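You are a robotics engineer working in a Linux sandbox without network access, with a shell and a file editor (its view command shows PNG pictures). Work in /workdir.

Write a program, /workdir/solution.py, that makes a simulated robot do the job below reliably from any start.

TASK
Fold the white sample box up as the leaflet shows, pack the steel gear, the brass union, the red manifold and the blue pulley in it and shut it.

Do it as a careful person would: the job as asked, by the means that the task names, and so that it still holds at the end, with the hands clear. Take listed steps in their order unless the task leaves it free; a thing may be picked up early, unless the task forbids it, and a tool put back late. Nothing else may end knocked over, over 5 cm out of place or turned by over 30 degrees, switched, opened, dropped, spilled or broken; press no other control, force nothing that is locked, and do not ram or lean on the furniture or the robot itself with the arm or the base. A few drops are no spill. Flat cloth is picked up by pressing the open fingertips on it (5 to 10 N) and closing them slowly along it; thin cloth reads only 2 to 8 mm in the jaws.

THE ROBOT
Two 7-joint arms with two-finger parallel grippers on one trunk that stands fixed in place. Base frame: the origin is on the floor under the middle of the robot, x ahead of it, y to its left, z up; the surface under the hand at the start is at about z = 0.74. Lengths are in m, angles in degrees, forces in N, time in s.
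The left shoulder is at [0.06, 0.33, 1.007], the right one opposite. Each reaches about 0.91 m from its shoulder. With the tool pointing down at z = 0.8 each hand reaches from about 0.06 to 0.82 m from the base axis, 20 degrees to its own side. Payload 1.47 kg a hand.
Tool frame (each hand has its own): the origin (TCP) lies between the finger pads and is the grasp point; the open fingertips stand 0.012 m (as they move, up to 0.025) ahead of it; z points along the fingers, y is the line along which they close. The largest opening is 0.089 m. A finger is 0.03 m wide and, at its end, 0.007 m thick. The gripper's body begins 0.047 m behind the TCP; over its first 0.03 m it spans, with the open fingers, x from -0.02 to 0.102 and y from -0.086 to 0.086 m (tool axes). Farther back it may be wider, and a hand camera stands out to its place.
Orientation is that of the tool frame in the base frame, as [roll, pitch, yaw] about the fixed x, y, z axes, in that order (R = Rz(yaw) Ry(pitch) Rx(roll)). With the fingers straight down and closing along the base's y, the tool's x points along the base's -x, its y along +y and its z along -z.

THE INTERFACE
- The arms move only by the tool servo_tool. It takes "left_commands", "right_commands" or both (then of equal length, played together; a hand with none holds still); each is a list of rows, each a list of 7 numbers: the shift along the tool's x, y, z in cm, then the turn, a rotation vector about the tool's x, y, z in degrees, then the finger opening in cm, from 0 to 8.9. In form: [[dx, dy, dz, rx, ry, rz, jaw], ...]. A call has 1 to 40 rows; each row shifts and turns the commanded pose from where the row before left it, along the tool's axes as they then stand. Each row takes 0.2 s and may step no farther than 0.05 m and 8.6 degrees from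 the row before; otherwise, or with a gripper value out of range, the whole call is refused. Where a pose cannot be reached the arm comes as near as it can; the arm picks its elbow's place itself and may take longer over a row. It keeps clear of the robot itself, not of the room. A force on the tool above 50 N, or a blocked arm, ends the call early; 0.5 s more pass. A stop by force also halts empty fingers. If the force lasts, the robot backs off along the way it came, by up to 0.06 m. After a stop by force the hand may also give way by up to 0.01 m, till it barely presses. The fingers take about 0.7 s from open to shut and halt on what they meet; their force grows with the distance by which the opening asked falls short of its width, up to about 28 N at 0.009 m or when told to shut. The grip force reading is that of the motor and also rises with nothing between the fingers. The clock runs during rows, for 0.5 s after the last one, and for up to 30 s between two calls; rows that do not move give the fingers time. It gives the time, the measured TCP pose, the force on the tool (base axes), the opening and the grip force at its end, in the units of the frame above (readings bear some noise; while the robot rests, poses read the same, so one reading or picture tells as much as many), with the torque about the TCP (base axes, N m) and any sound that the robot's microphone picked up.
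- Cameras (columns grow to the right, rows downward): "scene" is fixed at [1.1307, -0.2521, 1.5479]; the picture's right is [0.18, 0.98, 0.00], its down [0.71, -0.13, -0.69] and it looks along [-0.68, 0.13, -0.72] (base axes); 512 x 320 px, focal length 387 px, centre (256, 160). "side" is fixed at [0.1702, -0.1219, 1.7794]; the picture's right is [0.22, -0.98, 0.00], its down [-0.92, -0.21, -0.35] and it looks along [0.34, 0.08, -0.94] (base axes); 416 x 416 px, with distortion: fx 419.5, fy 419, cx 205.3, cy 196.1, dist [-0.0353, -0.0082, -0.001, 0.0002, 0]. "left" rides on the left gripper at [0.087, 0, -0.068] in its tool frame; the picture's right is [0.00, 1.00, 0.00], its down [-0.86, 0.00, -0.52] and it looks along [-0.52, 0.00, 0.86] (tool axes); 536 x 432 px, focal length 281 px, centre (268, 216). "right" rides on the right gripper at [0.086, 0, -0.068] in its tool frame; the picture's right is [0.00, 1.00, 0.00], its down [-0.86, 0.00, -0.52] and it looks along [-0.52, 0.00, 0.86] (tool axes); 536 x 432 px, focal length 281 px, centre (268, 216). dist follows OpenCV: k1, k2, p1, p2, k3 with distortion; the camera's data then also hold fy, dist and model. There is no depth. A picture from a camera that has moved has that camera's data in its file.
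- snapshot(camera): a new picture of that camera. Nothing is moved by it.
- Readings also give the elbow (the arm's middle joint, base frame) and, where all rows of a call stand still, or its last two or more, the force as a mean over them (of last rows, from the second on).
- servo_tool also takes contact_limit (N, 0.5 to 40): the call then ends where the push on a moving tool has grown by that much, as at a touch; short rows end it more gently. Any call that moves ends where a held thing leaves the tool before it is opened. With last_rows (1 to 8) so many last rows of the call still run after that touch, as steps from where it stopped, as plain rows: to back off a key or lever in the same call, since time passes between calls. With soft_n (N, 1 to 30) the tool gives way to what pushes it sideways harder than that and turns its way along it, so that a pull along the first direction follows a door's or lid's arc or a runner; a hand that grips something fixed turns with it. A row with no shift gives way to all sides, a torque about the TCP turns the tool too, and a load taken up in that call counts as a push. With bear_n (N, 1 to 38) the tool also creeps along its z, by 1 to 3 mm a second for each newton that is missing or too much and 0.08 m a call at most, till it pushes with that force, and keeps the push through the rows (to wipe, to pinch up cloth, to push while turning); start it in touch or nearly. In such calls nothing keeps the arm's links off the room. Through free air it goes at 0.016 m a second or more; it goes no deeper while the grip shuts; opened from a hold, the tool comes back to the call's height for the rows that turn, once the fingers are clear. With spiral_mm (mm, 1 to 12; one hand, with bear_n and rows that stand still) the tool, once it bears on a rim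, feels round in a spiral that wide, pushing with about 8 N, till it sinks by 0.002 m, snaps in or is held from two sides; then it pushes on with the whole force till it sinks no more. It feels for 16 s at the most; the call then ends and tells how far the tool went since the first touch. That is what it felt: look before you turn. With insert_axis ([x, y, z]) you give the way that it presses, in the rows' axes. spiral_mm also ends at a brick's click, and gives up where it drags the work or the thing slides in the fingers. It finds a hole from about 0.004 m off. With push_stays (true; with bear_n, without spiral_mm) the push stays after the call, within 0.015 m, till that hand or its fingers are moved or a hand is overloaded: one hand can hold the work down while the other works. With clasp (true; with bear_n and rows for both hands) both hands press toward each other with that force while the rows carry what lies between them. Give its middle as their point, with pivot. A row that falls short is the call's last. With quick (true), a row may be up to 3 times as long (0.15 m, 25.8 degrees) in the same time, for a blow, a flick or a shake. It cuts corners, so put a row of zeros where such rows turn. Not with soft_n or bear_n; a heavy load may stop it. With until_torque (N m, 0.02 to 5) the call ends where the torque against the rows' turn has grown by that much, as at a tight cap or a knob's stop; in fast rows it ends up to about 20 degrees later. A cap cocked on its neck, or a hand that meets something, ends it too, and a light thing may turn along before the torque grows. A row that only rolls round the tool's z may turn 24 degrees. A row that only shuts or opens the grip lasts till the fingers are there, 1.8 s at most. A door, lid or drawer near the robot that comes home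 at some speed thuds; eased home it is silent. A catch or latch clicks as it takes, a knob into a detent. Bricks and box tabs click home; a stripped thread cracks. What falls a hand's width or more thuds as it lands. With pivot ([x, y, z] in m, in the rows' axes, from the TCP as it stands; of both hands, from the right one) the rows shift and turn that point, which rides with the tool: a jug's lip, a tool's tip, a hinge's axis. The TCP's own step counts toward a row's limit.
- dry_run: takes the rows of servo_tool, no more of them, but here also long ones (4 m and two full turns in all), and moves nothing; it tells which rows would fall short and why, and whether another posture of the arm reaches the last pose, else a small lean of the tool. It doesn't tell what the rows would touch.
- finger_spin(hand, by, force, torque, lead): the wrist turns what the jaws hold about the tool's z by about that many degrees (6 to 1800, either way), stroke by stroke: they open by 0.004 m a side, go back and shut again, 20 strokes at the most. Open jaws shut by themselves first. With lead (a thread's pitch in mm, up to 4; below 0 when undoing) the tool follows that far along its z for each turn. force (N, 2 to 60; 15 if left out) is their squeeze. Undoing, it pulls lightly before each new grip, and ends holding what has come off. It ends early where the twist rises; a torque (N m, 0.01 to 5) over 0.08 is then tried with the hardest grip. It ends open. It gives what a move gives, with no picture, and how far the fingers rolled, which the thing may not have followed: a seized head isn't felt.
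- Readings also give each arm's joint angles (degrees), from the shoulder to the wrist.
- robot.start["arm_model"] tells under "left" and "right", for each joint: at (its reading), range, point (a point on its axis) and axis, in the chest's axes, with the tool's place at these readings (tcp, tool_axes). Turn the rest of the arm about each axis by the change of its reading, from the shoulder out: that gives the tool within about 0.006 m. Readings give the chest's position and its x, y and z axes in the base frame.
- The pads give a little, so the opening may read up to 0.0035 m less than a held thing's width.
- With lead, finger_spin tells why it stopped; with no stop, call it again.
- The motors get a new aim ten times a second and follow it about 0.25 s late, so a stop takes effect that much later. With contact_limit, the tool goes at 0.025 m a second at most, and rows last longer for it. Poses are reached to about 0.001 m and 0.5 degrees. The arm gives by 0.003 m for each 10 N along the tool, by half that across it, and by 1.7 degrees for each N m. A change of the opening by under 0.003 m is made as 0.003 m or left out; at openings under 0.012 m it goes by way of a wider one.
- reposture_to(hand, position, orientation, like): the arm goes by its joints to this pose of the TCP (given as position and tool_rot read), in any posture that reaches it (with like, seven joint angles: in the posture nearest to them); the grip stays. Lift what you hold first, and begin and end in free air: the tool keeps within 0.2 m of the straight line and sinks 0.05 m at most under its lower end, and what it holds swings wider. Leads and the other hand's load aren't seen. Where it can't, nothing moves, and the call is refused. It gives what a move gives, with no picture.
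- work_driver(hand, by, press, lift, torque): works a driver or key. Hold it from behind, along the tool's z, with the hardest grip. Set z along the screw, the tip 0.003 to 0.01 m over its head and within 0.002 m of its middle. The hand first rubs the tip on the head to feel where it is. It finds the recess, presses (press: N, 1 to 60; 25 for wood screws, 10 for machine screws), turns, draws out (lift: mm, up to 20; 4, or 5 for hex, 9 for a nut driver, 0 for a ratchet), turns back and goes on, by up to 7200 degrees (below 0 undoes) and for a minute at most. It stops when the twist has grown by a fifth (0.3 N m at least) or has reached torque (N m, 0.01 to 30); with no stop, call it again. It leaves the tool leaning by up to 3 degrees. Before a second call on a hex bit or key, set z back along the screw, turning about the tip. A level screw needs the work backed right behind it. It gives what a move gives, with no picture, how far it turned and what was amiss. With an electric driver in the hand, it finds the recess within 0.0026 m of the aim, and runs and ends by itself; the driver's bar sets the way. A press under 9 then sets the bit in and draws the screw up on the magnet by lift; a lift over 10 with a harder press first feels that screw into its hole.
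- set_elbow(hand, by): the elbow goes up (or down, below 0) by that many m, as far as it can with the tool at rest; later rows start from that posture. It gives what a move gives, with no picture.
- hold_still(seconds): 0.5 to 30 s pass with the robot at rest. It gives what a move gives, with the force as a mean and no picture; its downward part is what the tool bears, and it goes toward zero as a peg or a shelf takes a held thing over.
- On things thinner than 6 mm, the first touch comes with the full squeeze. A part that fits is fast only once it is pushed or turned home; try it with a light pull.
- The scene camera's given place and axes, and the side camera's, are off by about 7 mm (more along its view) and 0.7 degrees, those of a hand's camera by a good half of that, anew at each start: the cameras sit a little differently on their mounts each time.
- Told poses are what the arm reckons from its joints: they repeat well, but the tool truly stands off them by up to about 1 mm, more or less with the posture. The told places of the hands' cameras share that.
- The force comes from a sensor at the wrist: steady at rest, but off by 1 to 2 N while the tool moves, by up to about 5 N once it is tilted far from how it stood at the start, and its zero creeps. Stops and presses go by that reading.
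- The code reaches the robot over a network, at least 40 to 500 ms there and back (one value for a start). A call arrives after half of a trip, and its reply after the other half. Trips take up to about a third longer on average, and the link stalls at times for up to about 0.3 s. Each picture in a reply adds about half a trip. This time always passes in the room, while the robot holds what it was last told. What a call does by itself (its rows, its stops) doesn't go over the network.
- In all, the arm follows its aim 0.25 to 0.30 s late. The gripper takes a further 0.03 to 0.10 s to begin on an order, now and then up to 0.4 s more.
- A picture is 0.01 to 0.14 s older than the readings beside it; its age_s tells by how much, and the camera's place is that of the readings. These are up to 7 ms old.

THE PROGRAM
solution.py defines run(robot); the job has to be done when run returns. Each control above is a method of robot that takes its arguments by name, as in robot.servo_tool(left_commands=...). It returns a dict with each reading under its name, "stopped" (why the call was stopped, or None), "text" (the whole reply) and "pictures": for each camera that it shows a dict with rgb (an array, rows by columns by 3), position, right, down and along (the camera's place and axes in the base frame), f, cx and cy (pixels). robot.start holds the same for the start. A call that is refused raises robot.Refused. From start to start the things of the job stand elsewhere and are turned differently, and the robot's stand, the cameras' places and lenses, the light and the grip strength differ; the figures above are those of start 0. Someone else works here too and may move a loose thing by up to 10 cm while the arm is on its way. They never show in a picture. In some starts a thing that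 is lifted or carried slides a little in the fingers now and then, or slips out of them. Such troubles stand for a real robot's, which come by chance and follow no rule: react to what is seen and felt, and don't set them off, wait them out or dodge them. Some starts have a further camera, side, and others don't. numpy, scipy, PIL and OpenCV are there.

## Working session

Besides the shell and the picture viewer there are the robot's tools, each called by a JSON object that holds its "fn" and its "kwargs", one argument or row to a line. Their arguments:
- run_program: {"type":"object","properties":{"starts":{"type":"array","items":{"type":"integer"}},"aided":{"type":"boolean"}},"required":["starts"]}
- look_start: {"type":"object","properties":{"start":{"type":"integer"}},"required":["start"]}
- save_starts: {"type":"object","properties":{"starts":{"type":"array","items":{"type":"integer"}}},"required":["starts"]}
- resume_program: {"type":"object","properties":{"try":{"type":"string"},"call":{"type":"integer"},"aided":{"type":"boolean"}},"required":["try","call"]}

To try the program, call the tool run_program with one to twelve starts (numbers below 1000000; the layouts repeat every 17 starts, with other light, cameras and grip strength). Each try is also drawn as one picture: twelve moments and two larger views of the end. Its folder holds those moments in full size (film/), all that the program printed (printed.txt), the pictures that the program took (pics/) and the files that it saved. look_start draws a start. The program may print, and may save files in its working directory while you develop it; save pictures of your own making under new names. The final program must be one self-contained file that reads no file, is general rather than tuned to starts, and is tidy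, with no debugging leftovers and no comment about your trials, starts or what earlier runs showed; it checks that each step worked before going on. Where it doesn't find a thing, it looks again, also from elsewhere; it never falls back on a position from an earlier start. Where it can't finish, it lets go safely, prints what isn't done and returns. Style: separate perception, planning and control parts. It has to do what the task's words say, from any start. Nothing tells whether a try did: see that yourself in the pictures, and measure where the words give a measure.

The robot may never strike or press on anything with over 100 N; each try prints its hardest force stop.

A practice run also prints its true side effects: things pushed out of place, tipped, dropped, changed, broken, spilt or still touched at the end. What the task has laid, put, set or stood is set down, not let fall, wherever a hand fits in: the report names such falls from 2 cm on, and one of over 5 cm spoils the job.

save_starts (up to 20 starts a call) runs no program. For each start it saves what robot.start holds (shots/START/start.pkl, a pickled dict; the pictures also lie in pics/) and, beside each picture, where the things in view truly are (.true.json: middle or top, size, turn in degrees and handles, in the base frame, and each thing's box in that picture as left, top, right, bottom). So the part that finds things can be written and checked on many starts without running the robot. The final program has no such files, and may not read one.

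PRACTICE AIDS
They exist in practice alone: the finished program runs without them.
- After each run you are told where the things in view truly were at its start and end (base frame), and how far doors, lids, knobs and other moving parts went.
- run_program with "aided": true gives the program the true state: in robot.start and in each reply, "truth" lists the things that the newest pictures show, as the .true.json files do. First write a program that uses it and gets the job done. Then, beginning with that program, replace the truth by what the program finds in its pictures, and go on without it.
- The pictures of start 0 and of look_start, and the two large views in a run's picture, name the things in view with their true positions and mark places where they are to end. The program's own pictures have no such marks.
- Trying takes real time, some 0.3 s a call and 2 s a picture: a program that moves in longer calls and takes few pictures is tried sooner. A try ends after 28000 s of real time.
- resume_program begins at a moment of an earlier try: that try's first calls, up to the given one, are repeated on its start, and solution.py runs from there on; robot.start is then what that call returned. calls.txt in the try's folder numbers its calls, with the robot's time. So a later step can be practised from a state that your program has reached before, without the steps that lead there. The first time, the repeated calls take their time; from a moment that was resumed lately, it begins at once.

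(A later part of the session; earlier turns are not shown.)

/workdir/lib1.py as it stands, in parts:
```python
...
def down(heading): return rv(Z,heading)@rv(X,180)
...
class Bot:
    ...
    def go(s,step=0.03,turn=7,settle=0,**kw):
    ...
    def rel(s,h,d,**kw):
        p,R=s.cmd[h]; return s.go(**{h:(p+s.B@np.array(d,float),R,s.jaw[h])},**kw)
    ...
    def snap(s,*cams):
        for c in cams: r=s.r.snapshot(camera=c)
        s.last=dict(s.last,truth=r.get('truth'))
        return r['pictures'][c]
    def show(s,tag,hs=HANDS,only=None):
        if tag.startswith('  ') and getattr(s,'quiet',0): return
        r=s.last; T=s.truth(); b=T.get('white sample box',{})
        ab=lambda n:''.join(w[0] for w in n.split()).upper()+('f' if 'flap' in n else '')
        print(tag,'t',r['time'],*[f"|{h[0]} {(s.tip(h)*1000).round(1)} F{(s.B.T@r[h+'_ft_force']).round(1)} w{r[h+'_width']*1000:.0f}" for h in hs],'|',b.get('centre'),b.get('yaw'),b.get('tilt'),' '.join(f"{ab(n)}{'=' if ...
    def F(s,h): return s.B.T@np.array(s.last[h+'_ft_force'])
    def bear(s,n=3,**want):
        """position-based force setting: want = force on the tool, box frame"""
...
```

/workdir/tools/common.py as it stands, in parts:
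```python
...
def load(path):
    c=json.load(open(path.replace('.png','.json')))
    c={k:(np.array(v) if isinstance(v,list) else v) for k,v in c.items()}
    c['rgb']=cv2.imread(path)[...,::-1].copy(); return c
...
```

{"fn": "resume_program", "kwargs": {
  "try": "runs/029_start0",
  "call": 139,
  "aided": true
}}

```text
start 0: the program ran to its end; ended at 292 s after 12 calls; force stops 0; side effects: sample box is still touched; picture: runs/030_start0/film.png
truly, at the start (base frame, m): white sample box middle [0.447, 0.0, 0.741], turned -10.0 degrees; steel gear middle [0.616, -0.354, 0.748], turned -10.0 degrees; white sample box inside top [0.447, 0.002, 0.743], turned -10.0 degrees; brass union middle [0.467, -0.336, 0.751], turned -12.0 degrees; red manifold middle [0.684, -0.426, 0.749], turned 4.0 degrees; blue pulley middle [0.608, -0.245, 0.749], turned -15.0 degrees; white sample box back wall middle [0.467, 0.121, 0.741], turned to -0.0 degrees (shut 90.0, open 0.0); white sample box right side middle [0.562, -0.02, 0.741], turned to 0.0 degrees (shut 90.0, open 0.0); white sample box left side middle [0.331, 0.02, 0.741], turned to 0.0 degrees (shut 90.0, open 0.0); white sample box front wall middle [0.426, -0.12, 0.741], turned to -0.0 degrees (shut 90.0, open 0.0); white sample box right back ear middle [0.583, 0.1, 0.741], turned to 0.0 degrees (shut 90.0, open 0.0); white sample box left back ear middle [0.352, 0.14, 0.741], turned to 0.0 degrees (shut 90.0, open 0.0); white sample box wall top middle [0.421, -0.149, 0.741], turned to -0.0 degrees (shut 90.0, open 0.0); white sample box right front ear middle [0.541, -0.14, 0.741], turned to -0.0 degrees (shut 90.0, open 0.0); white sample box left front ear middle [0.311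, -0.1, 0.741], turned to -0.0 degrees (shut 90.0, open 0.0); white sample box inner wall middle [0.416, -0.177, 0.741], turned to -0.0 degrees (shut 90.0, open 0.0)
truly, at the end (base frame, m): white sample box middle [0.479, 0.027, 0.741], turned -3.0 degrees; steel gear middle [0.616, -0.354, 0.748], turned -10.0 degrees; white sample box inside top [0.479, 0.029, 0.743], turned -3.0 degrees; brass union middle [0.467, -0.336, 0.751], turned -12.0 degrees; red manifold middle [0.684, -0.426, 0.749], turned 4.0 degrees; blue pulley middle [0.608, -0.245, 0.749], turned -15.0 degrees; white sample box wall top middle [0.474, -0.066, 0.793], turned to 78.0 degrees (shut 90.0, open 0.0); white sample box back wall middle [0.485, 0.149, 0.741], turned to 0.0 degrees (shut 90.0, open 0.0); white sample box left back ear middle [0.421, 0.126, 0.767], turned to 84.2 degrees (shut 90.0, open 0.0); white sample box right back ear middle [0.547, 0.121, 0.767], turned to 82.9 degrees (shut 90.0, open 0.0); white sample box inner wall middle [0.474, -0.062, 0.769], turned to 101.0 degrees (shut 90.0, open 0.0); white sample box front wall middle [0.474, -0.069, 0.767], turned to 89.6 degrees (shut 90.0, open 0.0); white sample box left side middle [0.387, 0.032, 0.767], turned to 90.3 degrees (shut 90.0, open 0.0); white sample box right front ear middle [0.536, -0.069, 0.767], turned to 89.6 degrees (shut 90.0, open 0.0); white sample box right side middle [0.57, 0.023, 0.767], turned to 90.0 degrees (shut 90.0, open 0.0); white sample box left front ear middle [0.412, -0.063, 0.767], turned to 89.6 degrees (shut 90.0, open 0.0)
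truly, parts that move: white sample box back wall turns from 90 (shut) to 0 (open) degrees: -0 at the start, -0 to -0 on the way, 0 at the end; white sample box right side turns from 90 (shut) to 0 (open) degrees: 0 at the start, 0 to 158.6 on the way, 90 at the end; white sample box left side turns from 90 (shut) to 0 (open) degrees: 0 at the start, 0 to 155.3 on the way, 90.3 at the end; white sample box front wall turns from 90 (shut) to 0 (open) degrees: -0 at the start, -0 to 90.6 on the way, 89.6 at the end; white sample box right back ear turns from 90 (shut) to 0 (open) degrees: 0 at the start, -71.3 to 158.4 on the way, 82.9 at the end; white sample box left back ear turns from 90 (shut) to 0 (open) degrees: 0 at the start, -60.5 to 160.8 on the way, 84.2 at the end; white sample box wall top turns from 90 (shut) to 0 (open) degrees: -0 at the start, -0 to 97.8 on the way, 78 at the end; white sample box right front ear turns from 90 (shut) to 0 (open) degrees: -0 at the start, -71.3 to 165.4 on the way, 89.6 at the end
down 40 f2 t 274.6 |r [ -0.5 -76.6  23.9] F[-0.5 -0.2  3.1] w43 | [0.479, 0.029, 0.741] -3.0 0 FW=90 IW=35 LFE=93 LS=90 RFE=90 RS=90 WT=94 
down 50 f1 t 276.5 |r [ -0.1 -78.3  19.9] F[0.8 1.9 1.9] w40 | [0.479, 0.029, 0.741] -3.0 0 FW=90 IW=38 LFE=92 LS=90 RFE=90 RS=90 WT=97 STOP stopped in row 3 (right hand): the held thing left the tool; the comma
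down 60 f2 t 277.8 |r [  0.3 -82.8  13.4] F[-0.   2.1  3.3] w33 | [0.479, 0.029, 0.741] -3.0 0 FW=90 IW=51 LFE=91 LS=90 RFE=90 RS=90 WT=98 
down 68 f1 t 278.9 |r [  0.3 -84.7  11.1] F[-0.1  2.6  3.1] w28 | [0.479, 0.029, 0.741] -3.0 0 FW=90 IW=57 LFE=90 LS=90 RFE=90 RS=90 WT=98 
shut 22 f7 t 280.4 |r [  0.2 -86.6  10.9] F[0.6 4.2 0. ] w24 | [0.479, 0.028, 0.741] -3.0 0 FW=89 IW=63 LFE=90 LS=90 RFE=90 RS=90 WT=97 
shut 17 f13 t 282.0 |r [ -0.  -87.7  10.9] F[ 1.2  6.1 -1.3] w23 | [0.479, 0.028, 0.741] -3.0 0 FW=89 IW=72 LFE=90 LS=90 RFE=90 RS=90 WT=90 
shut 13 f12 t 284.1 |r [  0.2 -90.7  11.4] F[ 1.4  6.  -1.3] w18 | [0.479, 0.028, 0.741] -3.0 0 FW=89 IW=91 LFE=90 LS=90 RFE=90 RS=90 WT=78 
shut 9 f14 t 286.1 |r [ -0.1 -92.6  11.6] F[0.3 4.2 1.8] w14 | [0.479, 0.028, 0.741] -3.0 0 FW=89 IW=103 LFE=90 LS=90 RFE=90 RS=90 WT=71 
shut 0 f28 t 287.7 |r [  0.2 -95.2  11.6] F[-0.4  0.2  0. ] w9 | [0.479, 0.027, 0.741] -3.0 0 FW=90 IW=110 LFE=90 LS=90 RFE=90 RS=90 WT=71 
t_mean force: [-0.28, 0.59, -0.01]
right_wrist_torque: [-0.01, 0.18, -0.01]
right_width: 0.0093
right_finger_force: 27.5
right_joint angles: [20.4, 22.2, 12.1, 123.3, -7.8, 35.5, 41.0]
right_elbow: [0.2041, -0.2653, 1.2591]
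right joints allow a turn about the tool's z of: [180.0, -250.0]
chest position: [-0.0006, 0.0002, 1.007]
chest axes: [[1.0, 0.0, 0.0006], [0.0, 1.0, 0.0], [-0.0006, 0.0, 1.0]]
opened f0 t 289.7 |r [ -0.1 -94.8  12.4] F[0.2 0.2 0. ] w40 | [0.479, 0.027, 0.741] -3.0 0 FW=90 IW=102 LFE=90 LS=90 RFE=90 RS=90 WT=77 
up f0 t 291.8 |r [  1.1 -94.5  91.7] F[0.1 0.  0. ] w40 | [0.479, 0.027, 0.741] -3.0 0 FW=90 IW=101 LFE=90 LS=90 RFE=90 RS=90 WT=78
```

```bash
cd /workdir && tail -3 runs/030_start0/calls.txt; python3 - <<'EOF'
s=open('/workdir/lib1.py').read()
s=s.replace("if 'sound' in l or 'heard' in l or 'short' in l])","if any(w in l for w in ('sound','heard','short','click','micro','thud'))],*[(k,v) for k,v in r.items() if not k.startswith(('left','right','chest')) and k not in ('stopped','text','time','truth','pictures','arm_model','taken')])")
open('/workdir/lib1.py','w').write(s)
EOF
cat > exp.py <<'EOF'
def run(robot):
    b=Bot(robot); b.hide=('LBE','RBE')
    T=b.T; R=down(0); S=lambda t:b.show(t+' f%.0f'%b.last['right_finger_force'],['right'])
    b.go(right=[T([0,-0.088,0.09],R),T([0,-0.088,0.062],R)])
    b.rel('right',[0,0,-0.015],contact_limit=3); S('touch')
    for f in (8,16,24,32,40):
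        b.bear(n=1,right=(0,0,f)); S('press')
    b.rel('right',[0,0,0.06]); S('up'); print(b.last['text'])
    b.snap('right')
EOF
cat lib1.py steps1.py exp.py > solution.py
```

```text
149 287.8 s snapshot
150 289.7 s servo_tool
151 291.8 s servo_tool
```

{"fn": "resume_program", "kwargs": {
  "try": "runs/030_start0",
  "call": 151,
  "aided": true
}}

```text
start 0: the program ran to its end; ended at 302 s after 9 calls; force stops 0; side effects: sample box is still touched; picture: runs/031_start0/film.png
truly, at the start (base frame, m): white sample box middle [0.447, 0.0, 0.741], turned -10.0 degrees; steel gear middle [0.616, -0.354, 0.748], turned -10.0 degrees; white sample box inside top [0.447, 0.002, 0.743], turned -10.0 degrees; brass union middle [0.467, -0.336, 0.751], turned -12.0 degrees; red manifold middle [0.684, -0.426, 0.749], turned 4.0 degrees; blue pulley middle [0.608, -0.245, 0.749], turned -15.0 degrees; white sample box back wall middle [0.467, 0.121, 0.741], turned to -0.0 degrees (shut 90.0, open 0.0); white sample box right side middle [0.562, -0.02, 0.741], turned to 0.0 degrees (shut 90.0, open 0.0); white sample box left side middle [0.331, 0.02, 0.741], turned to 0.0 degrees (shut 90.0, open 0.0); white sample box front wall middle [0.426, -0.12, 0.741], turned to -0.0 degrees (shut 90.0, open 0.0); white sample box right back ear middle [0.583, 0.1, 0.741], turned to 0.0 degrees (shut 90.0, open 0.0); white sample box left back ear middle [0.352, 0.14, 0.741], turned to 0.0 degrees (shut 90.0, open 0.0); white sample box wall top middle [0.421, -0.149, 0.741], turned to -0.0 degrees (shut 90.0, open 0.0); white sample box right front ear middle [0.541, -0.14, 0.741], turned to -0.0 degrees (shut 90.0, open 0.0); white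 sample box left front ear middle [0.311, -0.1, 0.741], turned to -0.0 degrees (shut 90.0, open 0.0); white sample box inner wall middle [0.416, -0.177, 0.741], turned to -0.0 degrees (shut 90.0, open 0.0)
truly, at the end (base frame, m): white sample box middle [0.479, 0.027, 0.741], turned -3.0 degrees; steel gear middle [0.616, -0.354, 0.748], turned -10.0 degrees; white sample box inside top [0.479, 0.029, 0.743], turned -3.0 degrees; brass union middle [0.467, -0.336, 0.751], turned -12.0 degrees; red manifold middle [0.684, -0.426, 0.749], turned 4.0 degrees; blue pulley middle [0.608, -0.245, 0.749], turned -15.0 degrees; white sample box wall top middle [0.474, -0.066, 0.792], turned to 94.0 degrees (shut 90.0, open 0.0); white sample box back wall middle [0.485, 0.149, 0.741], turned to 0.0 degrees (shut 90.0, open 0.0); white sample box left back ear middle [0.421, 0.126, 0.767], turned to 84.2 degrees (shut 90.0, open 0.0); white sample box right back ear middle [0.547, 0.121, 0.767], turned to 82.9 degrees (shut 90.0, open 0.0); white sample box front wall middle [0.474, -0.069, 0.767], turned to 89.5 degrees (shut 90.0, open 0.0); white sample box inner wall middle [0.474, -0.062, 0.767], turned to 85.1 degrees (shut 90.0, open 0.0); white sample box left front ear middle [0.412, -0.063, 0.767], turned to 89.6 degrees (shut 90.0, open 0.0); white sample box left side middle [0.387, 0.032, 0.767], turned to 90.3 degrees (shut 90.0, open 0.0); white sample box right side middle [0.57, 0.022, 0.767], turned to 90.0 degrees (shut 90.0, open 0.0); white sample box right front ear middle [0.536, -0.069, 0.767], turned to 89.6 degrees (shut 90.0, open 0.0)
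truly, parts that move: white sample box back wall turns from 90 (shut) to 0 (open) degrees: -0 at the start, -0 to -0 on the way, 0 at the end; white sample box right side turns from 90 (shut) to 0 (open) degrees: 0 at the start, 0 to 90 on the way, 90 at the end; white sample box left side turns from 90 (shut) to 0 (open) degrees: 0 at the start, 0 to 90.3 on the way, 90.3 at the end; white sample box front wall turns from 90 (shut) to 0 (open) degrees: -0 at the start, -0 to 90.5 on the way, 89.5 at the end; white sample box right back ear turns from 90 (shut) to 0 (open) degrees: 0 at the start, 0 to 82.9 on the way, 82.9 at the end; white sample box left back ear turns from 90 (shut) to 0 (open) degrees: 0 at the start, 0 to 84.2 on the way, 84.2 at the end; white sample box wall top turns from 90 (shut) to 0 (open) degrees: -0 at the start, -0 to 97.8 on the way, 94 at the end; white sample box right front ear turns from 90 (shut) to 0 (open) degrees: -0 at the start, -0 to 90.1 on the way, 89.6 at the end
touch f22 t 294.4 |r [ -0.7 -88.1  54.5] F[ 0.2 -0.2  0.3] w0 | [0.479, 0.027, 0.741] -3.0 0 FW=90 IW=97 LFE=90 LS=90 RFE=90 RS=90 WT=82 STOP stopped in row 1 (right hand): the force on the tool changed by as muc heard: click, click ('heard', 'click, click') ('stopped in row 1 (right hand)', "the force on the tool changed by as much as was asked; the commanded pose now lies on the row's line, as far along as the tool got")
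press f21 t 295.5 |r [ -0.7 -87.9  54. ] F[-2.5 -1.   4.8] w0 | [0.479, 0.027, 0.741] -3.0 0 FW=90 IW=97 LFE=90 LS=90 RFE=90 RS=90 WT=82 
press f21 t 296.6 |r [ -0.5 -86.8  53.2] F[-3.4 -0.8 10.9] w0 | [0.479, 0.027, 0.741] -3.0 0 FW=90 IW=97 LFE=90 LS=90 RFE=90 RS=90 WT=82 
press f22 t 297.8 |r [  0.9 -86.6  52. ] F[-0.5 -0.3 15.7] w0 | [0.479, 0.027, 0.741] -3.0 0 FW=90 IW=91 LFE=90 LS=90 RFE=90 RS=90 WT=88 
press f21 t 298.9 |r [  0.7 -86.3  50.9] F[-3.4 -3.7 26.2] w0 | [0.479, 0.027, 0.741] -3.0 0 FW=90 IW=85 LFE=90 LS=90 RFE=90 RS=90 WT=94 
press f21 t 300.0 |r [  0.8 -86.3  50.7] F[-4.4 -3.5 33.5] w0 | [0.479, 0.027, 0.741] -3.0 0 FW=90 IW=85 LFE=90 LS=90 RFE=90 RS=90 WT=94 
up f21 t 301.4 |r [ -5.3 -91.4  89.9] F[0.1 0.  0. ] w0 | [0.479, 0.027, 0.741] -3.0 0 FW=90 IW=85 LFE=90 LS=90 RFE=90 RS=90 WT=94 
time: 301.4
left_position: [0.4814, 0.0849, 0.7706]
left_tool_rot: [178.2, 22.2, 86.6]
left_ft_force: [-0.6, 2.4, 33.4]
left_still pressing with: 34
left_wrist_torque: [0.25, -0.03, 0.02]
left_width: 0.0
left_finger_force: 21.9
left_joint angles: [22.2, 19.9, 4.1, 130.5, 45.2, 26.2, 72.5]
left_elbow: [0.1961, 0.27, 1.2649]
right_position: [0.4688, -0.0636, 0.8543]
right_tool_rot: [-180.0, -0.1, -2.9]
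right_ft_force: [0.1, 0.0, 0.0]
right_wrist_torque: [-0.01, 0.03, 0.0]
right_width: 0.0
right_finger_force: 21.0
right_joint angles: [19.6, 12.3, 13.9, 122.0, -4.1, 46.1, 39.0]
right_elbow: [0.161, -0.281, 1.282]
right joints allow a turn about the tool's z of: [140.0, -250.0]
chest position: [-0.0004, -0.0002, 1.007]
chest axes: [[1.0, 0.0, 0.0006], [0.0, 1.0, 0.0], [-0.0006, 0.0, 1.0]]
```

```bash
cd /workdir; ls; cat lib1.py; cat steps1.py
```

```text
exp.py
lib0.py
lib1.py
pics
runs
shots
solution.py
start0
steps1.py
tmp
tools
import numpy as np, cv2, pickle
from scipy.spatial.transform import Rotation as Rot, Slerp
np.set_printoptions(precision=4,suppress=True,linewidth=200)
HANDS=('left','right')
def rot_of(r): return Rot.from_euler('xyz', r, degrees=True).as_matrix()
def rpy_of(R): return [float(x) for x in Rot.from_matrix(R).as_euler('xyz', degrees=True)]
def rv(axis, deg):
    a=np.array(axis,float); return Rot.from_rotvec(a/np.linalg.norm(a)*np.radians(deg)).as_matrix()
X,Y,Z=np.eye(3)
V=lambda *a:np.array(a,float)
sin=lambda a:np.sin(np.radians(a)); cos=lambda a:np.cos(np.radians(a))
def down(heading): return rv(Z,heading)@rv(X,180)
def lean(heading,toward,tilt): return rv([-sin(toward),cos(toward),0],tilt)@down(heading)
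def tipz(w): return 0.0591+0.055*np.sqrt(1-((w/2-0.009)/0.055)**2)+0.061-0.15
class Bot:
    def __init__(s,robot):
        s.r=robot; s.last=robot.start
        s.jaw={h:min(0.089,s.last[h+'_width']) for h in HANDS}
        s.cmd={h:s.pose(h) for h in HANDS}
        s.frame()
    def truth(s):
        s.seen=dict(getattr(s,'seen',{}),**{t['name'].replace('white sample box ',''):t for t in s.last['truth']})
        return {t['name'].replace('white sample box ',''):t for t in s.last['truth']}
    def frame(s):
        T=s.truth(); b=T['white sample box']; c=np.array(b['centre']); a=b['yaw']
        ref={'back wall':(0,0.0967),'front wall':(0,-0.0967),'right side':(0.0915,0),'left side':(-0.0915,0)}
        A=[np.zeros(2)];B=[c[:2]]
        for n,q in ref.items():
            if n in T: A.append(q);B.append(T[n]['pivot'][:2])
        A=np.array(A);B=np.array(B);a0=A-A.mean(0);b0=B-B.mean(0)
        if len(A)>3:
            a=0.5*a+0.5*np.degrees(np.arctan2((a0[:,0]*b0[:,1]-a0[:,1]*b0[:,0]).sum(),(a0*b0).sum()))
        s.B=rv(Z,a); s.c=np.r_[B.mean(0)-s.B[:2,:2]@A.mean(0),0.74]; s.yaw=a
    def W(s,p): return s.c+s.B@np.array(p,float)
    def T(s,p,R,jaw=0.0,at=(0,0,0)):
        """pose with the tool point 'at' (from the middle of the tips) at box point p"""
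        R=s.B@R
        return (s.W(p)-R@(np.array(at,float)+[0,0,tipz(jaw)]),R,jaw)
    def pose(s,h): return np.array(s.last[h+'_position']),rot_of(s.last[h+'_tool_rot'])
    def tip(s,h,at=(0,0,0)):
        p,R=s.pose(h); return s.B.T@(p+R@(np.array(at,float)+[0,0,tipz(s.last[h+'_width'])])-s.c)
    def go(s,step=0.03,turn=7,settle=0,**kw):
        goals={h:kw.pop(h) for h in HANDS if h in kw}
        goals={h:(g if isinstance(g,list) else [g]) for h,g in goals.items()}
        K=max(len(g) for g in goals.values()); rows={h:[] for h in goals}
        for k in range(K):
            n=1
            for h,g in goals.items():
                p,R,j=g[min(k,len(g)-1)]; p0,R0=s.cmd[h]
                n=max(n,int(np.ceil(np.linalg.norm(p-p0)/step)),int(np.ceil(np.degrees(Rot.from_matrix(R0.T@R).magnitude())/turn)))
            for h,g in goals.items():
                p,R,j=g[min(k,len(g)-1)]; p0,R0=s.cmd[h]
                dr=Rot.from_matrix(R0.T@R).as_rotvec(); Rc=R0
                for i in range(n):
                    rows[h].append([float(x) for x in [*(Rc.T@(p-p0)/n*100),*np.degrees(dr/n),100*(s.jaw[h]+(j-s.jaw[h])*(i+1)/n)]])
                    Rc=Rc@Rot.from_rotvec(dr/n).as_matrix()
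                s.cmd[h]=(p,R); s.jaw[h]=j
        for h in rows: rows[h]+=[[0,0,0,0,0,0,100*s.jaw[h]]]*settle
        N=len(next(iter(rows.values())))
        for i in range(0,N,40):
            s.last=s.r.servo_tool(**{h+'_commands':r[i:i+40] for h,r in rows.items()},**kw)
            if s.last['stopped']: break
        if s.last['stopped'] or 'bear_n' in kw or 'soft_n' in kw:
            for h in goals: s.cmd[h]=s.pose(h)
        return s.last
    def rel(s,h,d,**kw):
        p,R=s.cmd[h]; return s.go(**{h:(p+s.B@np.array(d,float),R,s.jaw[h])},**kw)
    def axis(s,h,d): return [float(x) for x in s.cmd[h][1].T@s.B@np.array(d,float)]
    def press(s,h,f=15):
        return s.rel(h,[0,0,0],settle=6,bear_n=f,insert_axis=s.axis(h,-Z),push_stays=True)
    def rep(s,h,g,like=None):
        kw={} if like is None else dict(like=like)
        s.last=s.r.reposture_to(hand=h,position=[float(x) for x in g[0]],orientation=rpy_of(g[1]),**kw); s.cmd[h]=g[:2]; return s.last
    def grip(s,h,w):
        s.jaw[h]=w; return s.rel(h,[0,0,0])
    def snap(s,*cams):
        for c in cams: r=s.r.snapshot(camera=c)
        s.last=dict(s.last,truth=r.get('truth'))
        return r['pictures'][c]
    def show(s,tag,hs=HANDS,only=None):
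        if tag.startswith('  ') and getattr(s,'quiet',0): return
        r=s.last; T=s.truth(); b=T.get('white sample box',{})
        ab=lambda n:''.join(w[0] for w in n.split()).upper()+('f' if 'flap' in n else '')
        print(tag,'t',r['time'],*[f"|{h[0]} {(s.tip(h)*1000).round(1)} F{(s.B.T@r[h+'_ft_force']).round(1)} w{r[h+'_width']*1000:.0f}" for h in hs],'|',b.get('centre'),b.get('yaw'),b.get('tilt'),' '.join(f"{ab(n)}{'=' if n in T else '~'}{t['now']:.0f}" for n,t in sorted(s.seen.items()) if abs(t.get('now',0))>0.5 and ab(n) not in getattr(s,'hide',())),'STOP '+r['stopped'][:70] if r['stopped'] else '',*[l for l in r['text'].split('\n') if any(w in l for w in ('sound','heard','short','click','micro','thud'))],*[(k,v) for k,v in r.items() if not k.startswith(('left','right','chest')) and k not in ('stopped','text','time','truth','pictures','arm_model','taken')])
    def F(s,h): return s.B.T@np.array(s.last[h+'_ft_force'])
    def bear(s,n=3,**want):
        """position-based force setting: want = force on the tool, box frame"""
        for k in range(n):
            g={}
            for h,f in want.items():
                e=s.F(h)-np.array(f,float); p,R=s.cmd[h]
                g[h]=(p+s.B@np.clip(e*V(0.00055,0.00055,0.0004),-0.008,0.008),R,s.jaw[h])
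            s.go(**g,settle=1)
def drag(b,goal,yaw):
    T=b.T; J=0.089
    spots={'right':(V(0,-0.02,0),down(-90)),'left':(V(0,0.24,0),down(90))}
    b.rep('right',T(spots['right'][0]+[0,-0.2,0.2],spots['right'][1],J),like=[30,0,0,100,0,90,120])
    b.rep('left',T(spots['left'][0]+[0,0,0.2],spots['left'][1],J),like=[10,0,0,100,0,90,100])
    b.go(**{h:[T(p+[0,0,0.1],R,J),T(p+[0,0,0.012],R,J)] for h,(p,R) in spots.items()})
    for h in HANDS: b.rel(h,[0,0,-0.02],contact_limit=3)
    b.bear(n=2,left=(0,0,9),right=(0,0,9))
    loc={h:(b.B.T@(b.cmd[h][0]-b.c),b.B.T@b.cmd[h][1]) for h in HANDS}
    path={h:[] for h in HANDS}
    for t in np.linspace(0,1.15,6)[1:]:
        B=rv(Z,b.yaw+(yaw-b.yaw)*t); c=b.c+(V(*goal,0.74)-b.c)*t
        for h in HANDS: path[h].append((c+B@loc[h][0],B@loc[h][1],J))
    b.go(**path,step=0.006,turn=2)
    b.go(**{h:(b.cmd[h][0]+[0,0,0.08],b.cmd[h][1],J) for h in HANDS}); b.frame(); b.show('dragged')

def hold(b,h,f=34,bias=(0,0,0)):
    b.rel(h,[0,0,-0.02],contact_limit=3); b.touch=b.cmd[h]
    b.bear(n=2,**{h:(0,0,f)})
    b.bear(n=2,**{h:V(0,0,f)-bias})
    c=b.cmd[h]; b.press(h,f); b.cmd[h]=c
def unhold(b,h,up=0.09):
    b.bear(n=1,**{h:(0,0,b.F(h)[2])})
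    p,R=b.touch; q=b.pose(h)[0]
    b.go(**{h:[(q+[0,0,0.002],R,b.jaw[h]),(q+[0,0,up],R,b.jaw[h])]}); b.cmd[h]=b.pose(h)
def az(o): return np.degrees(np.arctan2(o[1],o[0]))
def pad(heading,o,tilt,J):
    """orientation leaning toward o, and the inner face of the finger on the o side"""
    R=lean(heading,az(o),tilt); return R,J,(0,np.sign(R[:,1]@o)*J/2,0)
def pry(b,h,heading,H,o,L,push=17,angles=(8,18,32,46,58),J=0.05,gap=0.009):
    T=b.T; G=pad(heading,o,8,J); A=G[2]
    p=H+o*(L+gap); p[2]=0.008
    b.go(**{h:T(p,*G)})
    b.rel(h,[0,0,-0.012],contact_limit=2)
    z=b.tip(h,A)[2]; H=V(H[0],H[1],z)
    b.go(**{h:T(H+o*(L-0.004),*G)},step=0.004,settle=1); b.show('  edge',[h])
    for k in range(4):
        f=b.F(h); e=push-f@o
        if abs(e)<1.5: break
        b.rel(h,-o*np.clip(e*0.0008,-0.003,0.007)+Z*np.clip(f[2]+0.5,-2,5)*0.0004,step=0.004,settle=1); b.show('  load',[h])
    t0=b.tip(h,A); H=H+o*((t0-H)@o-L)+np.cross(o,Z)*((t0-H)@np.cross(o,Z))
    p,R=b.cmd[h]; c0=b.B.T@(p+R@(V(*A)+[0,0,tipz(J)])-b.c)
    pre=L-(c0-H)@o; rest=c0-H-o*((c0-H)@o)
    for a in angles:
        b.go(**{h:T(H+rest+(L-pre)*(o*cos(a)+Z*sin(a)),*G)},step=0.004,settle=1)
        t=b.tip(h,A)-H; t-=np.cross(o,Z)*(t@np.cross(o,Z)); along=b.F(h)@t/np.linalg.norm(t)
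        b.show('  pry %d pre %.1f along %.1f tilt %.1f'%(a,pre*1000,along,np.degrees(np.arcsin(-(b.B.T@b.pose(h)[1])[:,2]@o))),[h])
        if along<3: print('slipped'); break
        pre+=np.clip((push-along)*0.0007,-0.003,0.008)
    p=b.tip(h,A)
    b.go(**{h:[T(p+[0,0,0.012],*G),T(p+[0,0,0.02]+0.01*o,*G)]})
def side(b,s):
    T=b.T; H=V(s*0.0915,0,0.0015); o=V(s,0,0); L=0.051
    RH=lean(90,90+20*s,25); G=pad(-90,o,3,0.05); hx=-0.03*s
    b.go(left=T([hx,0.14,0.1],RH),right=T([s*0.152,-0.14,0.1],*G))
    b.go(left=T([hx,0.03,0.1],RH),right=T([s*0.152,0.02,0.1],*G))
    b.go(left=T([hx,0.03,0.015],RH),right=T([s*0.152,0.02,0.008],*G))
    hold(b,'left',34,7*o); b.show('press')
    pry(b,'right',-90,H+[0,0.02,0],o,L); b.show('pried')
    G=pad(-90,o,12,0.025); G5=pad(-90,o,12,0.05); H=H+[0,-0.03,0]
    def tip(a,r=0.04):
        u=o*cos(a)+Z*sin(a); n=-o*sin(a)+Z*cos(a)
        if a<80: return H+L*u-0.0015*n+0.010*G[0][:,2]
        return H+r*u-0.0015*n
    b.go(right=[T([s*0.155,H[1],0.06],*G5),T([s*0.152,H[1],0.003],*G5)]); b.show('behind')
    b.go(right=[T(tip(a)-0.003*o,*G5) for a in (15,25,35,50,65)]+[T(tip(a),*G) for a in (80,90,100,110,120)]+[T(tip(a,0.044),*G) for a in (130,141,152,162)],settle=1,step=0.01); b.show('over',['right'])
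    for k in range(8):
        t=b.tip('right',G[2])-H; a=np.degrees(np.arctan2(t[2],t@o))+np.degrees(0.0015/0.044); f=b.F('right')
        print('a %.1f r %.1f'%(a,np.hypot(t[2],t@o)*1000))
        if a>156 or np.linalg.norm(f)>32: break
        b.rel('right',0.0025*(-o*sin(a)+Z*cos(a)),settle=3); b.show('over',['right'])
    b.last=b.r.hold_still(seconds=10); b.show('held',['right'])
    b.go(right=[T(tip(a),*G) for a in (150,130,115,100,88)]+[T(tip(88)+[0,0,0.04],*G)]); b.show('free')
    unhold(b,'left')
    b.go(left=T([hx,0.14,0.1],RH),right=T([s*0.09,-0.14,0.1],*G)); b.frame(); b.show('away')

def ear(b,h,sx,sy,tops=(160,)):
    """sweep one ear with shut fingers"""
    T=b.T; z=0.016; H=V(sx*0.092,sy*0.0932,z); R=down(90*sy)
    def at(a,gap=0.0):
        u=V(-sx*sin(a),sy*cos(a),0); n=V(sx*cos(a),sy*sin(a),0)
        sup=0.0015+abs(n[0])*(0.0125 if a<90 else 0.011)+abs(n[1])*0.015
        r=0.044 if a<40 or a>130 else 0.038
        return T(H+r*u+n*(sup+gap),R,0.0)
    p=at(-45,0.012)
    b.go(**{h:[(p[0]+[0,0,0.07],*p[1:]),p]})
    a0=-45
    for top in tops:
        b.go(**{h:[at(a) for a in list(range(a0,top,15))+[top]]},step=0.01,settle=1); b.show('  ear %d'%top,[h])
        a0=top-85
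        b.go(**{h:[at(a) for a in range(top,a0-1,-17)]},step=0.01,settle=1); b.show('  back',[h])
    b.rel(h,[0,0,0.07]); b.show('  up',[h])
def ears(b,sy,tops):
    T=b.T; h,g=('right','left') if sy<0 else ('left','right')
    RH=lean(-90*sy,-90*sy,22)
    b.go(**{g:T([0,-sy*0.04,0.1],RH),h:T([0.14,sy*0.12,0.1],down(90*sy))})
    b.go(**{g:T([0,-sy*0.04,0.015],RH)}); hold(b,g,15)
    for sx in (1,-1): ear(b,h,sx,sy,tops)
    unhold(b,g)
    b.go(**{g:T([0,-sy*0.14,0.1],RH),h:T([0,sy*0.14,0.1],down(90*sy))}); b.frame()

def U(a): return V(0,-cos(a),sin(a))
def N(a): return V(0,sin(a),cos(a))
H1=V(0,-0.0965,0.0015)
def edge(a,roll): return H1+0.0545*U(a)+0.052*U(a+roll)
def tongue_up(b):
    T=b.T
    o=-Y; H=V(0,-0.151,0.0015); RH=lean(90,90,22); G=pad(0,o,5.5,0.05)
    b.go(left=T([0,0.05,0.1],RH),right=T([0,-0.21,0.1],*G))
    b.go(left=T([0,0.05,0.015],RH),right=T([0,-0.212,0.012],*G)); hold(b,'left',34,5*o); b.show('held')
    pry(b,'right',0,H,o,0.052,push=14,angles=(8,18,32,46,56)); b.show('pried')
    G=pad(0,o,20,0.05)
    b.go(right=[T([0,-0.213,0.06],*G),T([0,-0.213,0.0035],*G)])
    g=[]
    for a in (0,8,18,30,45,60,72):
        G=pad(0,o,20-max(0,a-40)*0.5,0.05)
        g.append(T(edge(a,26)+0.014*G[0][:,2]-0.0015*N(a+26),*G))
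    b.go(right=g,step=0.006,settle=1); b.show('raise',['right'])
    b.go(right=[T(edge(45,20)+0.012*G[0][:,2],*G),T(edge(45,20)+[0,-0.005,0.025],*G)]); b.show('free',['right'])
def roll(b):
    T=b.T; R=down(0); S=lambda t:b.show(t,['right'])
    b.go(right=[T([0,-0.205,0.11],R),T([0,-0.205,0.045],R)])
    b.go(right=[T(edge(a,30)+[0,-0.014,-0.022],R) for a in (40,55)],step=0.01)
    def tip(a,roll,r=0.032): return H1+0.0545*U(a)+r*U(a+roll)-0.0015*N(a+roll)
    for a,roll in ((75,35),(90,35),(92,45),(92,60),(92,75),(92,90)):
        b.go(right=T(tip(a,roll),R,0,(0,-0.006,0)),step=0.01,settle=1); S('roll %d %d'%(a,roll))

def pinch(b):
    T=b.T; R=down(0); S=lambda t:b.show(t,['right'])
    H3=V(0,-0.0898,0.0526)
    def G(a,r,back=-0.0985):
        p=H3+r*V(0,cos(a),-sin(a))+0.0015*V(0,sin(a),cos(a)); J=p[1]-back
        return T(p,R,J,(0,-J/2,0))
    b.go(right=G(-12,0.032,-0.108),step=0.003,settle=2); S('open')
    for a in (5,20,35,50,60):
        b.go(right=G(a,0.036,-0.103 if a<10 else -0.0985),step=0.004,settle=1); S('down %d'%a)
    z=b.tip('right')[2]
    for J in (0.022,0.017,0.013,0.009,0.0):
        z+=np.clip(b.F('right')[2]+1,-2,6)*0.0004
        b.go(right=T([0,-0.098+max(J,0.009)/2,z],R,J),step=0.002,settle=2); S('shut %d f %.0f'%(J*1000,b.last['right_finger_force']))
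    b.go(right=T([0,-0.0932,z],R,0.04),settle=2); S('opened')
    b.rel('right',[0,0,0.08]); unhold(b,'left'); S('up')
```

```bash
cd /workdir; cat runs/031_start0/calls.txt | tail -20; diff runs/030_start0/solution.py runs/031_start0/solution.py; sed -n '/def pinch/,$p' runs/030_start0/solution.py
```

```text
141 276.5 s servo_tool
142 277.8 s servo_tool
143 278.9 s servo_tool
144 280.4 s servo_tool
145 282.0 s servo_tool
146 284.1 s servo_tool
147 286.1 s servo_tool
148 287.7 s servo_tool
149 287.8 s snapshot
150 289.7 s servo_tool
151 291.8 s servo_tool
152 293.0 s servo_tool
153 294.4 s servo_tool
154 295.5 s servo_tool
155 296.6 s servo_tool
156 297.8 s servo_tool
157 298.9 s servo_tool
158 300.0 s servo_tool
159 301.4 s servo_tool
160 301.5 s snapshot
84c84
<         print(tag,'t',r['time'],*[f"|{h[0]} {(s.tip(h)*1000).round(1)} F{(s.B.T@r[h+'_ft_force']).round(1)} w{r[h+'_width']*1000:.0f}" for h in hs],'|',b.get('centre'),b.get('yaw'),b.get('tilt'),' '.join(f"{ab(n)}{'=' if n in T else '~'}{t['now']:.0f}" for n,t in sorted(s.seen.items()) if abs(t.get('now',0))>0.5 and ab(n) not in getattr(s,'hide',())),'STOP '+r['stopped'][:70] if r['stopped'] else '',*[l for l in r['text'].split('\n') if 'sound' in l or 'heard' in l or 'short' in l])
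---
>         print(tag,'t',r['time'],*[f"|{h[0]} {(s.tip(h)*1000).round(1)} F{(s.B.T@r[h+'_ft_force']).round(1)} w{r[h+'_width']*1000:.0f}" for h in hs],'|',b.get('centre'),b.get('yaw'),b.get('tilt'),' '.join(f"{ab(n)}{'=' if n in T else '~'}{t['now']:.0f}" for n,t in sorted(s.seen.items()) if abs(t.get('now',0))>0.5 and ab(n) not in getattr(s,'hide',())),'STOP '+r['stopped'][:70] if r['stopped'] else '',*[l for l in r['text'].split('\n') if any(w in l for w in ('sound','heard','short','click','micro','thud'))],*[(k,v) for k,v in r.items() if not k.startswith(('left','right','chest')) and k not in ('stopped','text','time','truth','pictures','arm_model','taken')])
239,249c239,243
<     H3=V(0,-0.0898,0.0526)
<     def G(a,r,back=-0.0985):
<         p=H3+r*V(0,cos(a),-sin(a))+0.0015*V(0,sin(a),cos(a)); J=p[1]-back
<         return T(p,R,J,(0,-J/2,0))
<     for a in (40,50,60,68):
<         b.go(right=G(a,0.045),step=0.004,settle=1); S('down %d'%a)
<     z=b.tip('right')[2]
<     for J in (0.022,0.017,0.013,0.009,0.0):
<         z+=np.clip(b.F('right')[2]+1,-2,6)*0.0004
<         b.go(right=T([0,-0.098+max(J,0.009)/2,z],R,J),step=0.002,settle=2); S('shut %d'%(J*1000))
<     print(b.last['text'][-400:])
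---
>     b.go(right=[T([0,-0.088,0.09],R),T([0,-0.088,0.062],R)])
>     b.rel('right',[0,0,-0.015],contact_limit=3); S('touch')
>     for f in (8,16,24,32,40):
>         b.bear(n=1,right=(0,0,f)); S('press')
>     b.rel('right',[0,0,0.06]); S('up'); print(b.last['text'])
251,252d244
<     b.go(right=T([0,-0.0932,z],R,0.04),settle=2); S('opened')
<     b.rel('right',[0,0,0.08]); S('up')
def pinch(b):
    T=b.T; R=down(0); S=lambda t:b.show(t,['right'])
    H3=V(0,-0.0898,0.0526)
    def G(a,r,back=-0.0985):
        p=H3+r*V(0,cos(a),-sin(a))+0.0015*V(0,sin(a),cos(a)); J=p[1]-back
        return T(p,R,J,(0,-J/2,0))
    b.go(right=G(-12,0.032,-0.108),step=0.003,settle=2); S('open')
    for a in (5,20,35,50,60):
        b.go(right=G(a,0.036,-0.103 if a<10 else -0.0985),step=0.004,settle=1); S('down %d'%a)
    z=b.tip('right')[2]
    for J in (0.022,0.017,0.013,0.009,0.0):
        z+=np.clip(b.F('right')[2]+1,-2,6)*0.0004
        b.go(right=T([0,-0.098+max(J,0.009)/2,z],R,J),step=0.002,settle=2); S('shut %d f %.0f'%(J*1000,b.last['right_finger_force']))
    b.go(right=T([0,-0.0932,z],R,0.04),settle=2); S('opened')
    b.rel('right',[0,0,0.08]); unhold(b,'left'); S('up')
def run(robot):
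    b=Bot(robot); b.hide=('LBE','RBE')
    T=b.T; R=down(0); S=lambda t:b.show(t+' f%.0f'%b.last['right_finger_force'],['right'])
    H3=V(0,-0.0898,0.0526)
    def G(a,r,back=-0.0985):
        p=H3+r*V(0,cos(a),-sin(a))+0.0015*V(0,sin(a),cos(a)); J=p[1]-back
        return T(p,R,J,(0,-J/2,0))
    for a in (40,50,60,68):
        b.go(right=G(a,0.045),step=0.004,settle=1); S('down %d'%a)
    z=b.tip('right')[2]
    for J in (0.022,0.017,0.013,0.009,0.0):
        z+=np.clip(b.F('right')[2]+1,-2,6)*0.0004
        b.go(right=T([0,-0.098+max(J,0.009)/2,z],R,J),step=0.002,settle=2); S('shut %d'%(J*1000))
    print(b.last['text'][-400:])
    b.snap('right')
    b.go(right=T([0,-0.0932,z],R,0.04),settle=2); S('opened')
    b.rel('right',[0,0,0.08]); S('up')
```

```bash
cd /workdir; ls tmp pics tools runs/031_start0 runs/031_start0/film runs/031_start0/pics; cat tools/last.sh tools/common.py tools/mont.py; python3 -c "
import json
for t in json.load(open('shots/0/pics/000_scene.true.json')): print(t)
" | cut -c1-500
```

```text
pics:

runs/031_start0:
calls.txt
film
film.png
pics
printed.txt
solution.py

runs/031_start0/film:
00_272s.png
01_272s.png
02_286s.png
03_286s.png
04_286s.png
05_286s.png
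06_301s.png
07_301s.png
08_301s.png
09_301s.png
10_302s.png
11_302s.png

runs/031_start0/pics:
196_right.json
196_right.png

tmp:
m.png
m1.png
m2.png
m3.png

tools:
common.py
hinges.py
last.sh
mont.py
truths.py
#!/bin/bash
d=$(ls -d /workdir/runs/* | sort | tail -${1:-1} | head -1); echo $d; cut -c1-${2:-230} $d/printed.txt
import json,glob,pickle,numpy as np,cv2
def truth(s):
    T={}
    for f in glob.glob(f'/workdir/shots/{s}/pics/*.true.json'):
        for t in json.load(open(f))['things']: T[t['name']]=t
    return T
def start(s): return pickle.load(open(f'/workdir/shots/{s}/start.pkl','rb'))
def load(path):
    c=json.load(open(path.replace('.png','.json')))
    c={k:(np.array(v) if isinstance(v,list) else v) for k,v in c.items()}
    c['rgb']=cv2.imread(path)[...,::-1].copy(); return c
def proj(c,P):
    P=P-c['position']; z=P@c['along']; x=(P@c['right'])/z; y=(P@c['down'])/z
    if 'dist' in c:
        k1,k2,p1,p2,k3=c['dist']; r=x*x+y*y; g=1+k1*r+k2*r*r+k3*r**3
        x,y=x*g+2*p1*x*y+p2*(r+2*x*x),y*g+p1*(r+2*y*y)+2*p2*x*y
    return c['cx']+c['f']*x,c['cy']+c.get('fy',c['f'])*y
import sys, cv2, numpy as np
def mont(paths, cols, scale=1.0, out='/workdir/tmp/m.png', labels=True):
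    ims=[]
    for p in paths:
        im=cv2.imread(p) if isinstance(p,str) else p
        if im is None: continue
        im=cv2.resize(im,None,fx=scale,fy=scale,interpolation=cv2.INTER_CUBIC if scale>1 else cv2.INTER_AREA)
        if labels and isinstance(p,str):
            cv2.putText(im,'/'.join(p.split('/')[-3:]),(3,12),cv2.FONT_HERSHEY_SIMPLEX,0.4,(0,255,255),1)
        ims.append(im)
    h=max(i.shape[0] for i in ims); w=max(i.shape[1] for i in ims)
    rows=(len(ims)+cols-1)//cols
    M=np.zeros((rows*h,cols*w,3),np.uint8)
    for k,i in enumerate(ims):
        r,c=divmod(k,cols); M[r*h:r*h+i.shape[0],c*w:c*w+i.shape[1]]=i
    cv2.imwrite(out,M)
if __name__=='__main__':
    mont(sys.argv[4:],int(sys.argv[2]),float(sys.argv[3]),sys.argv[1])
time_s
things
```

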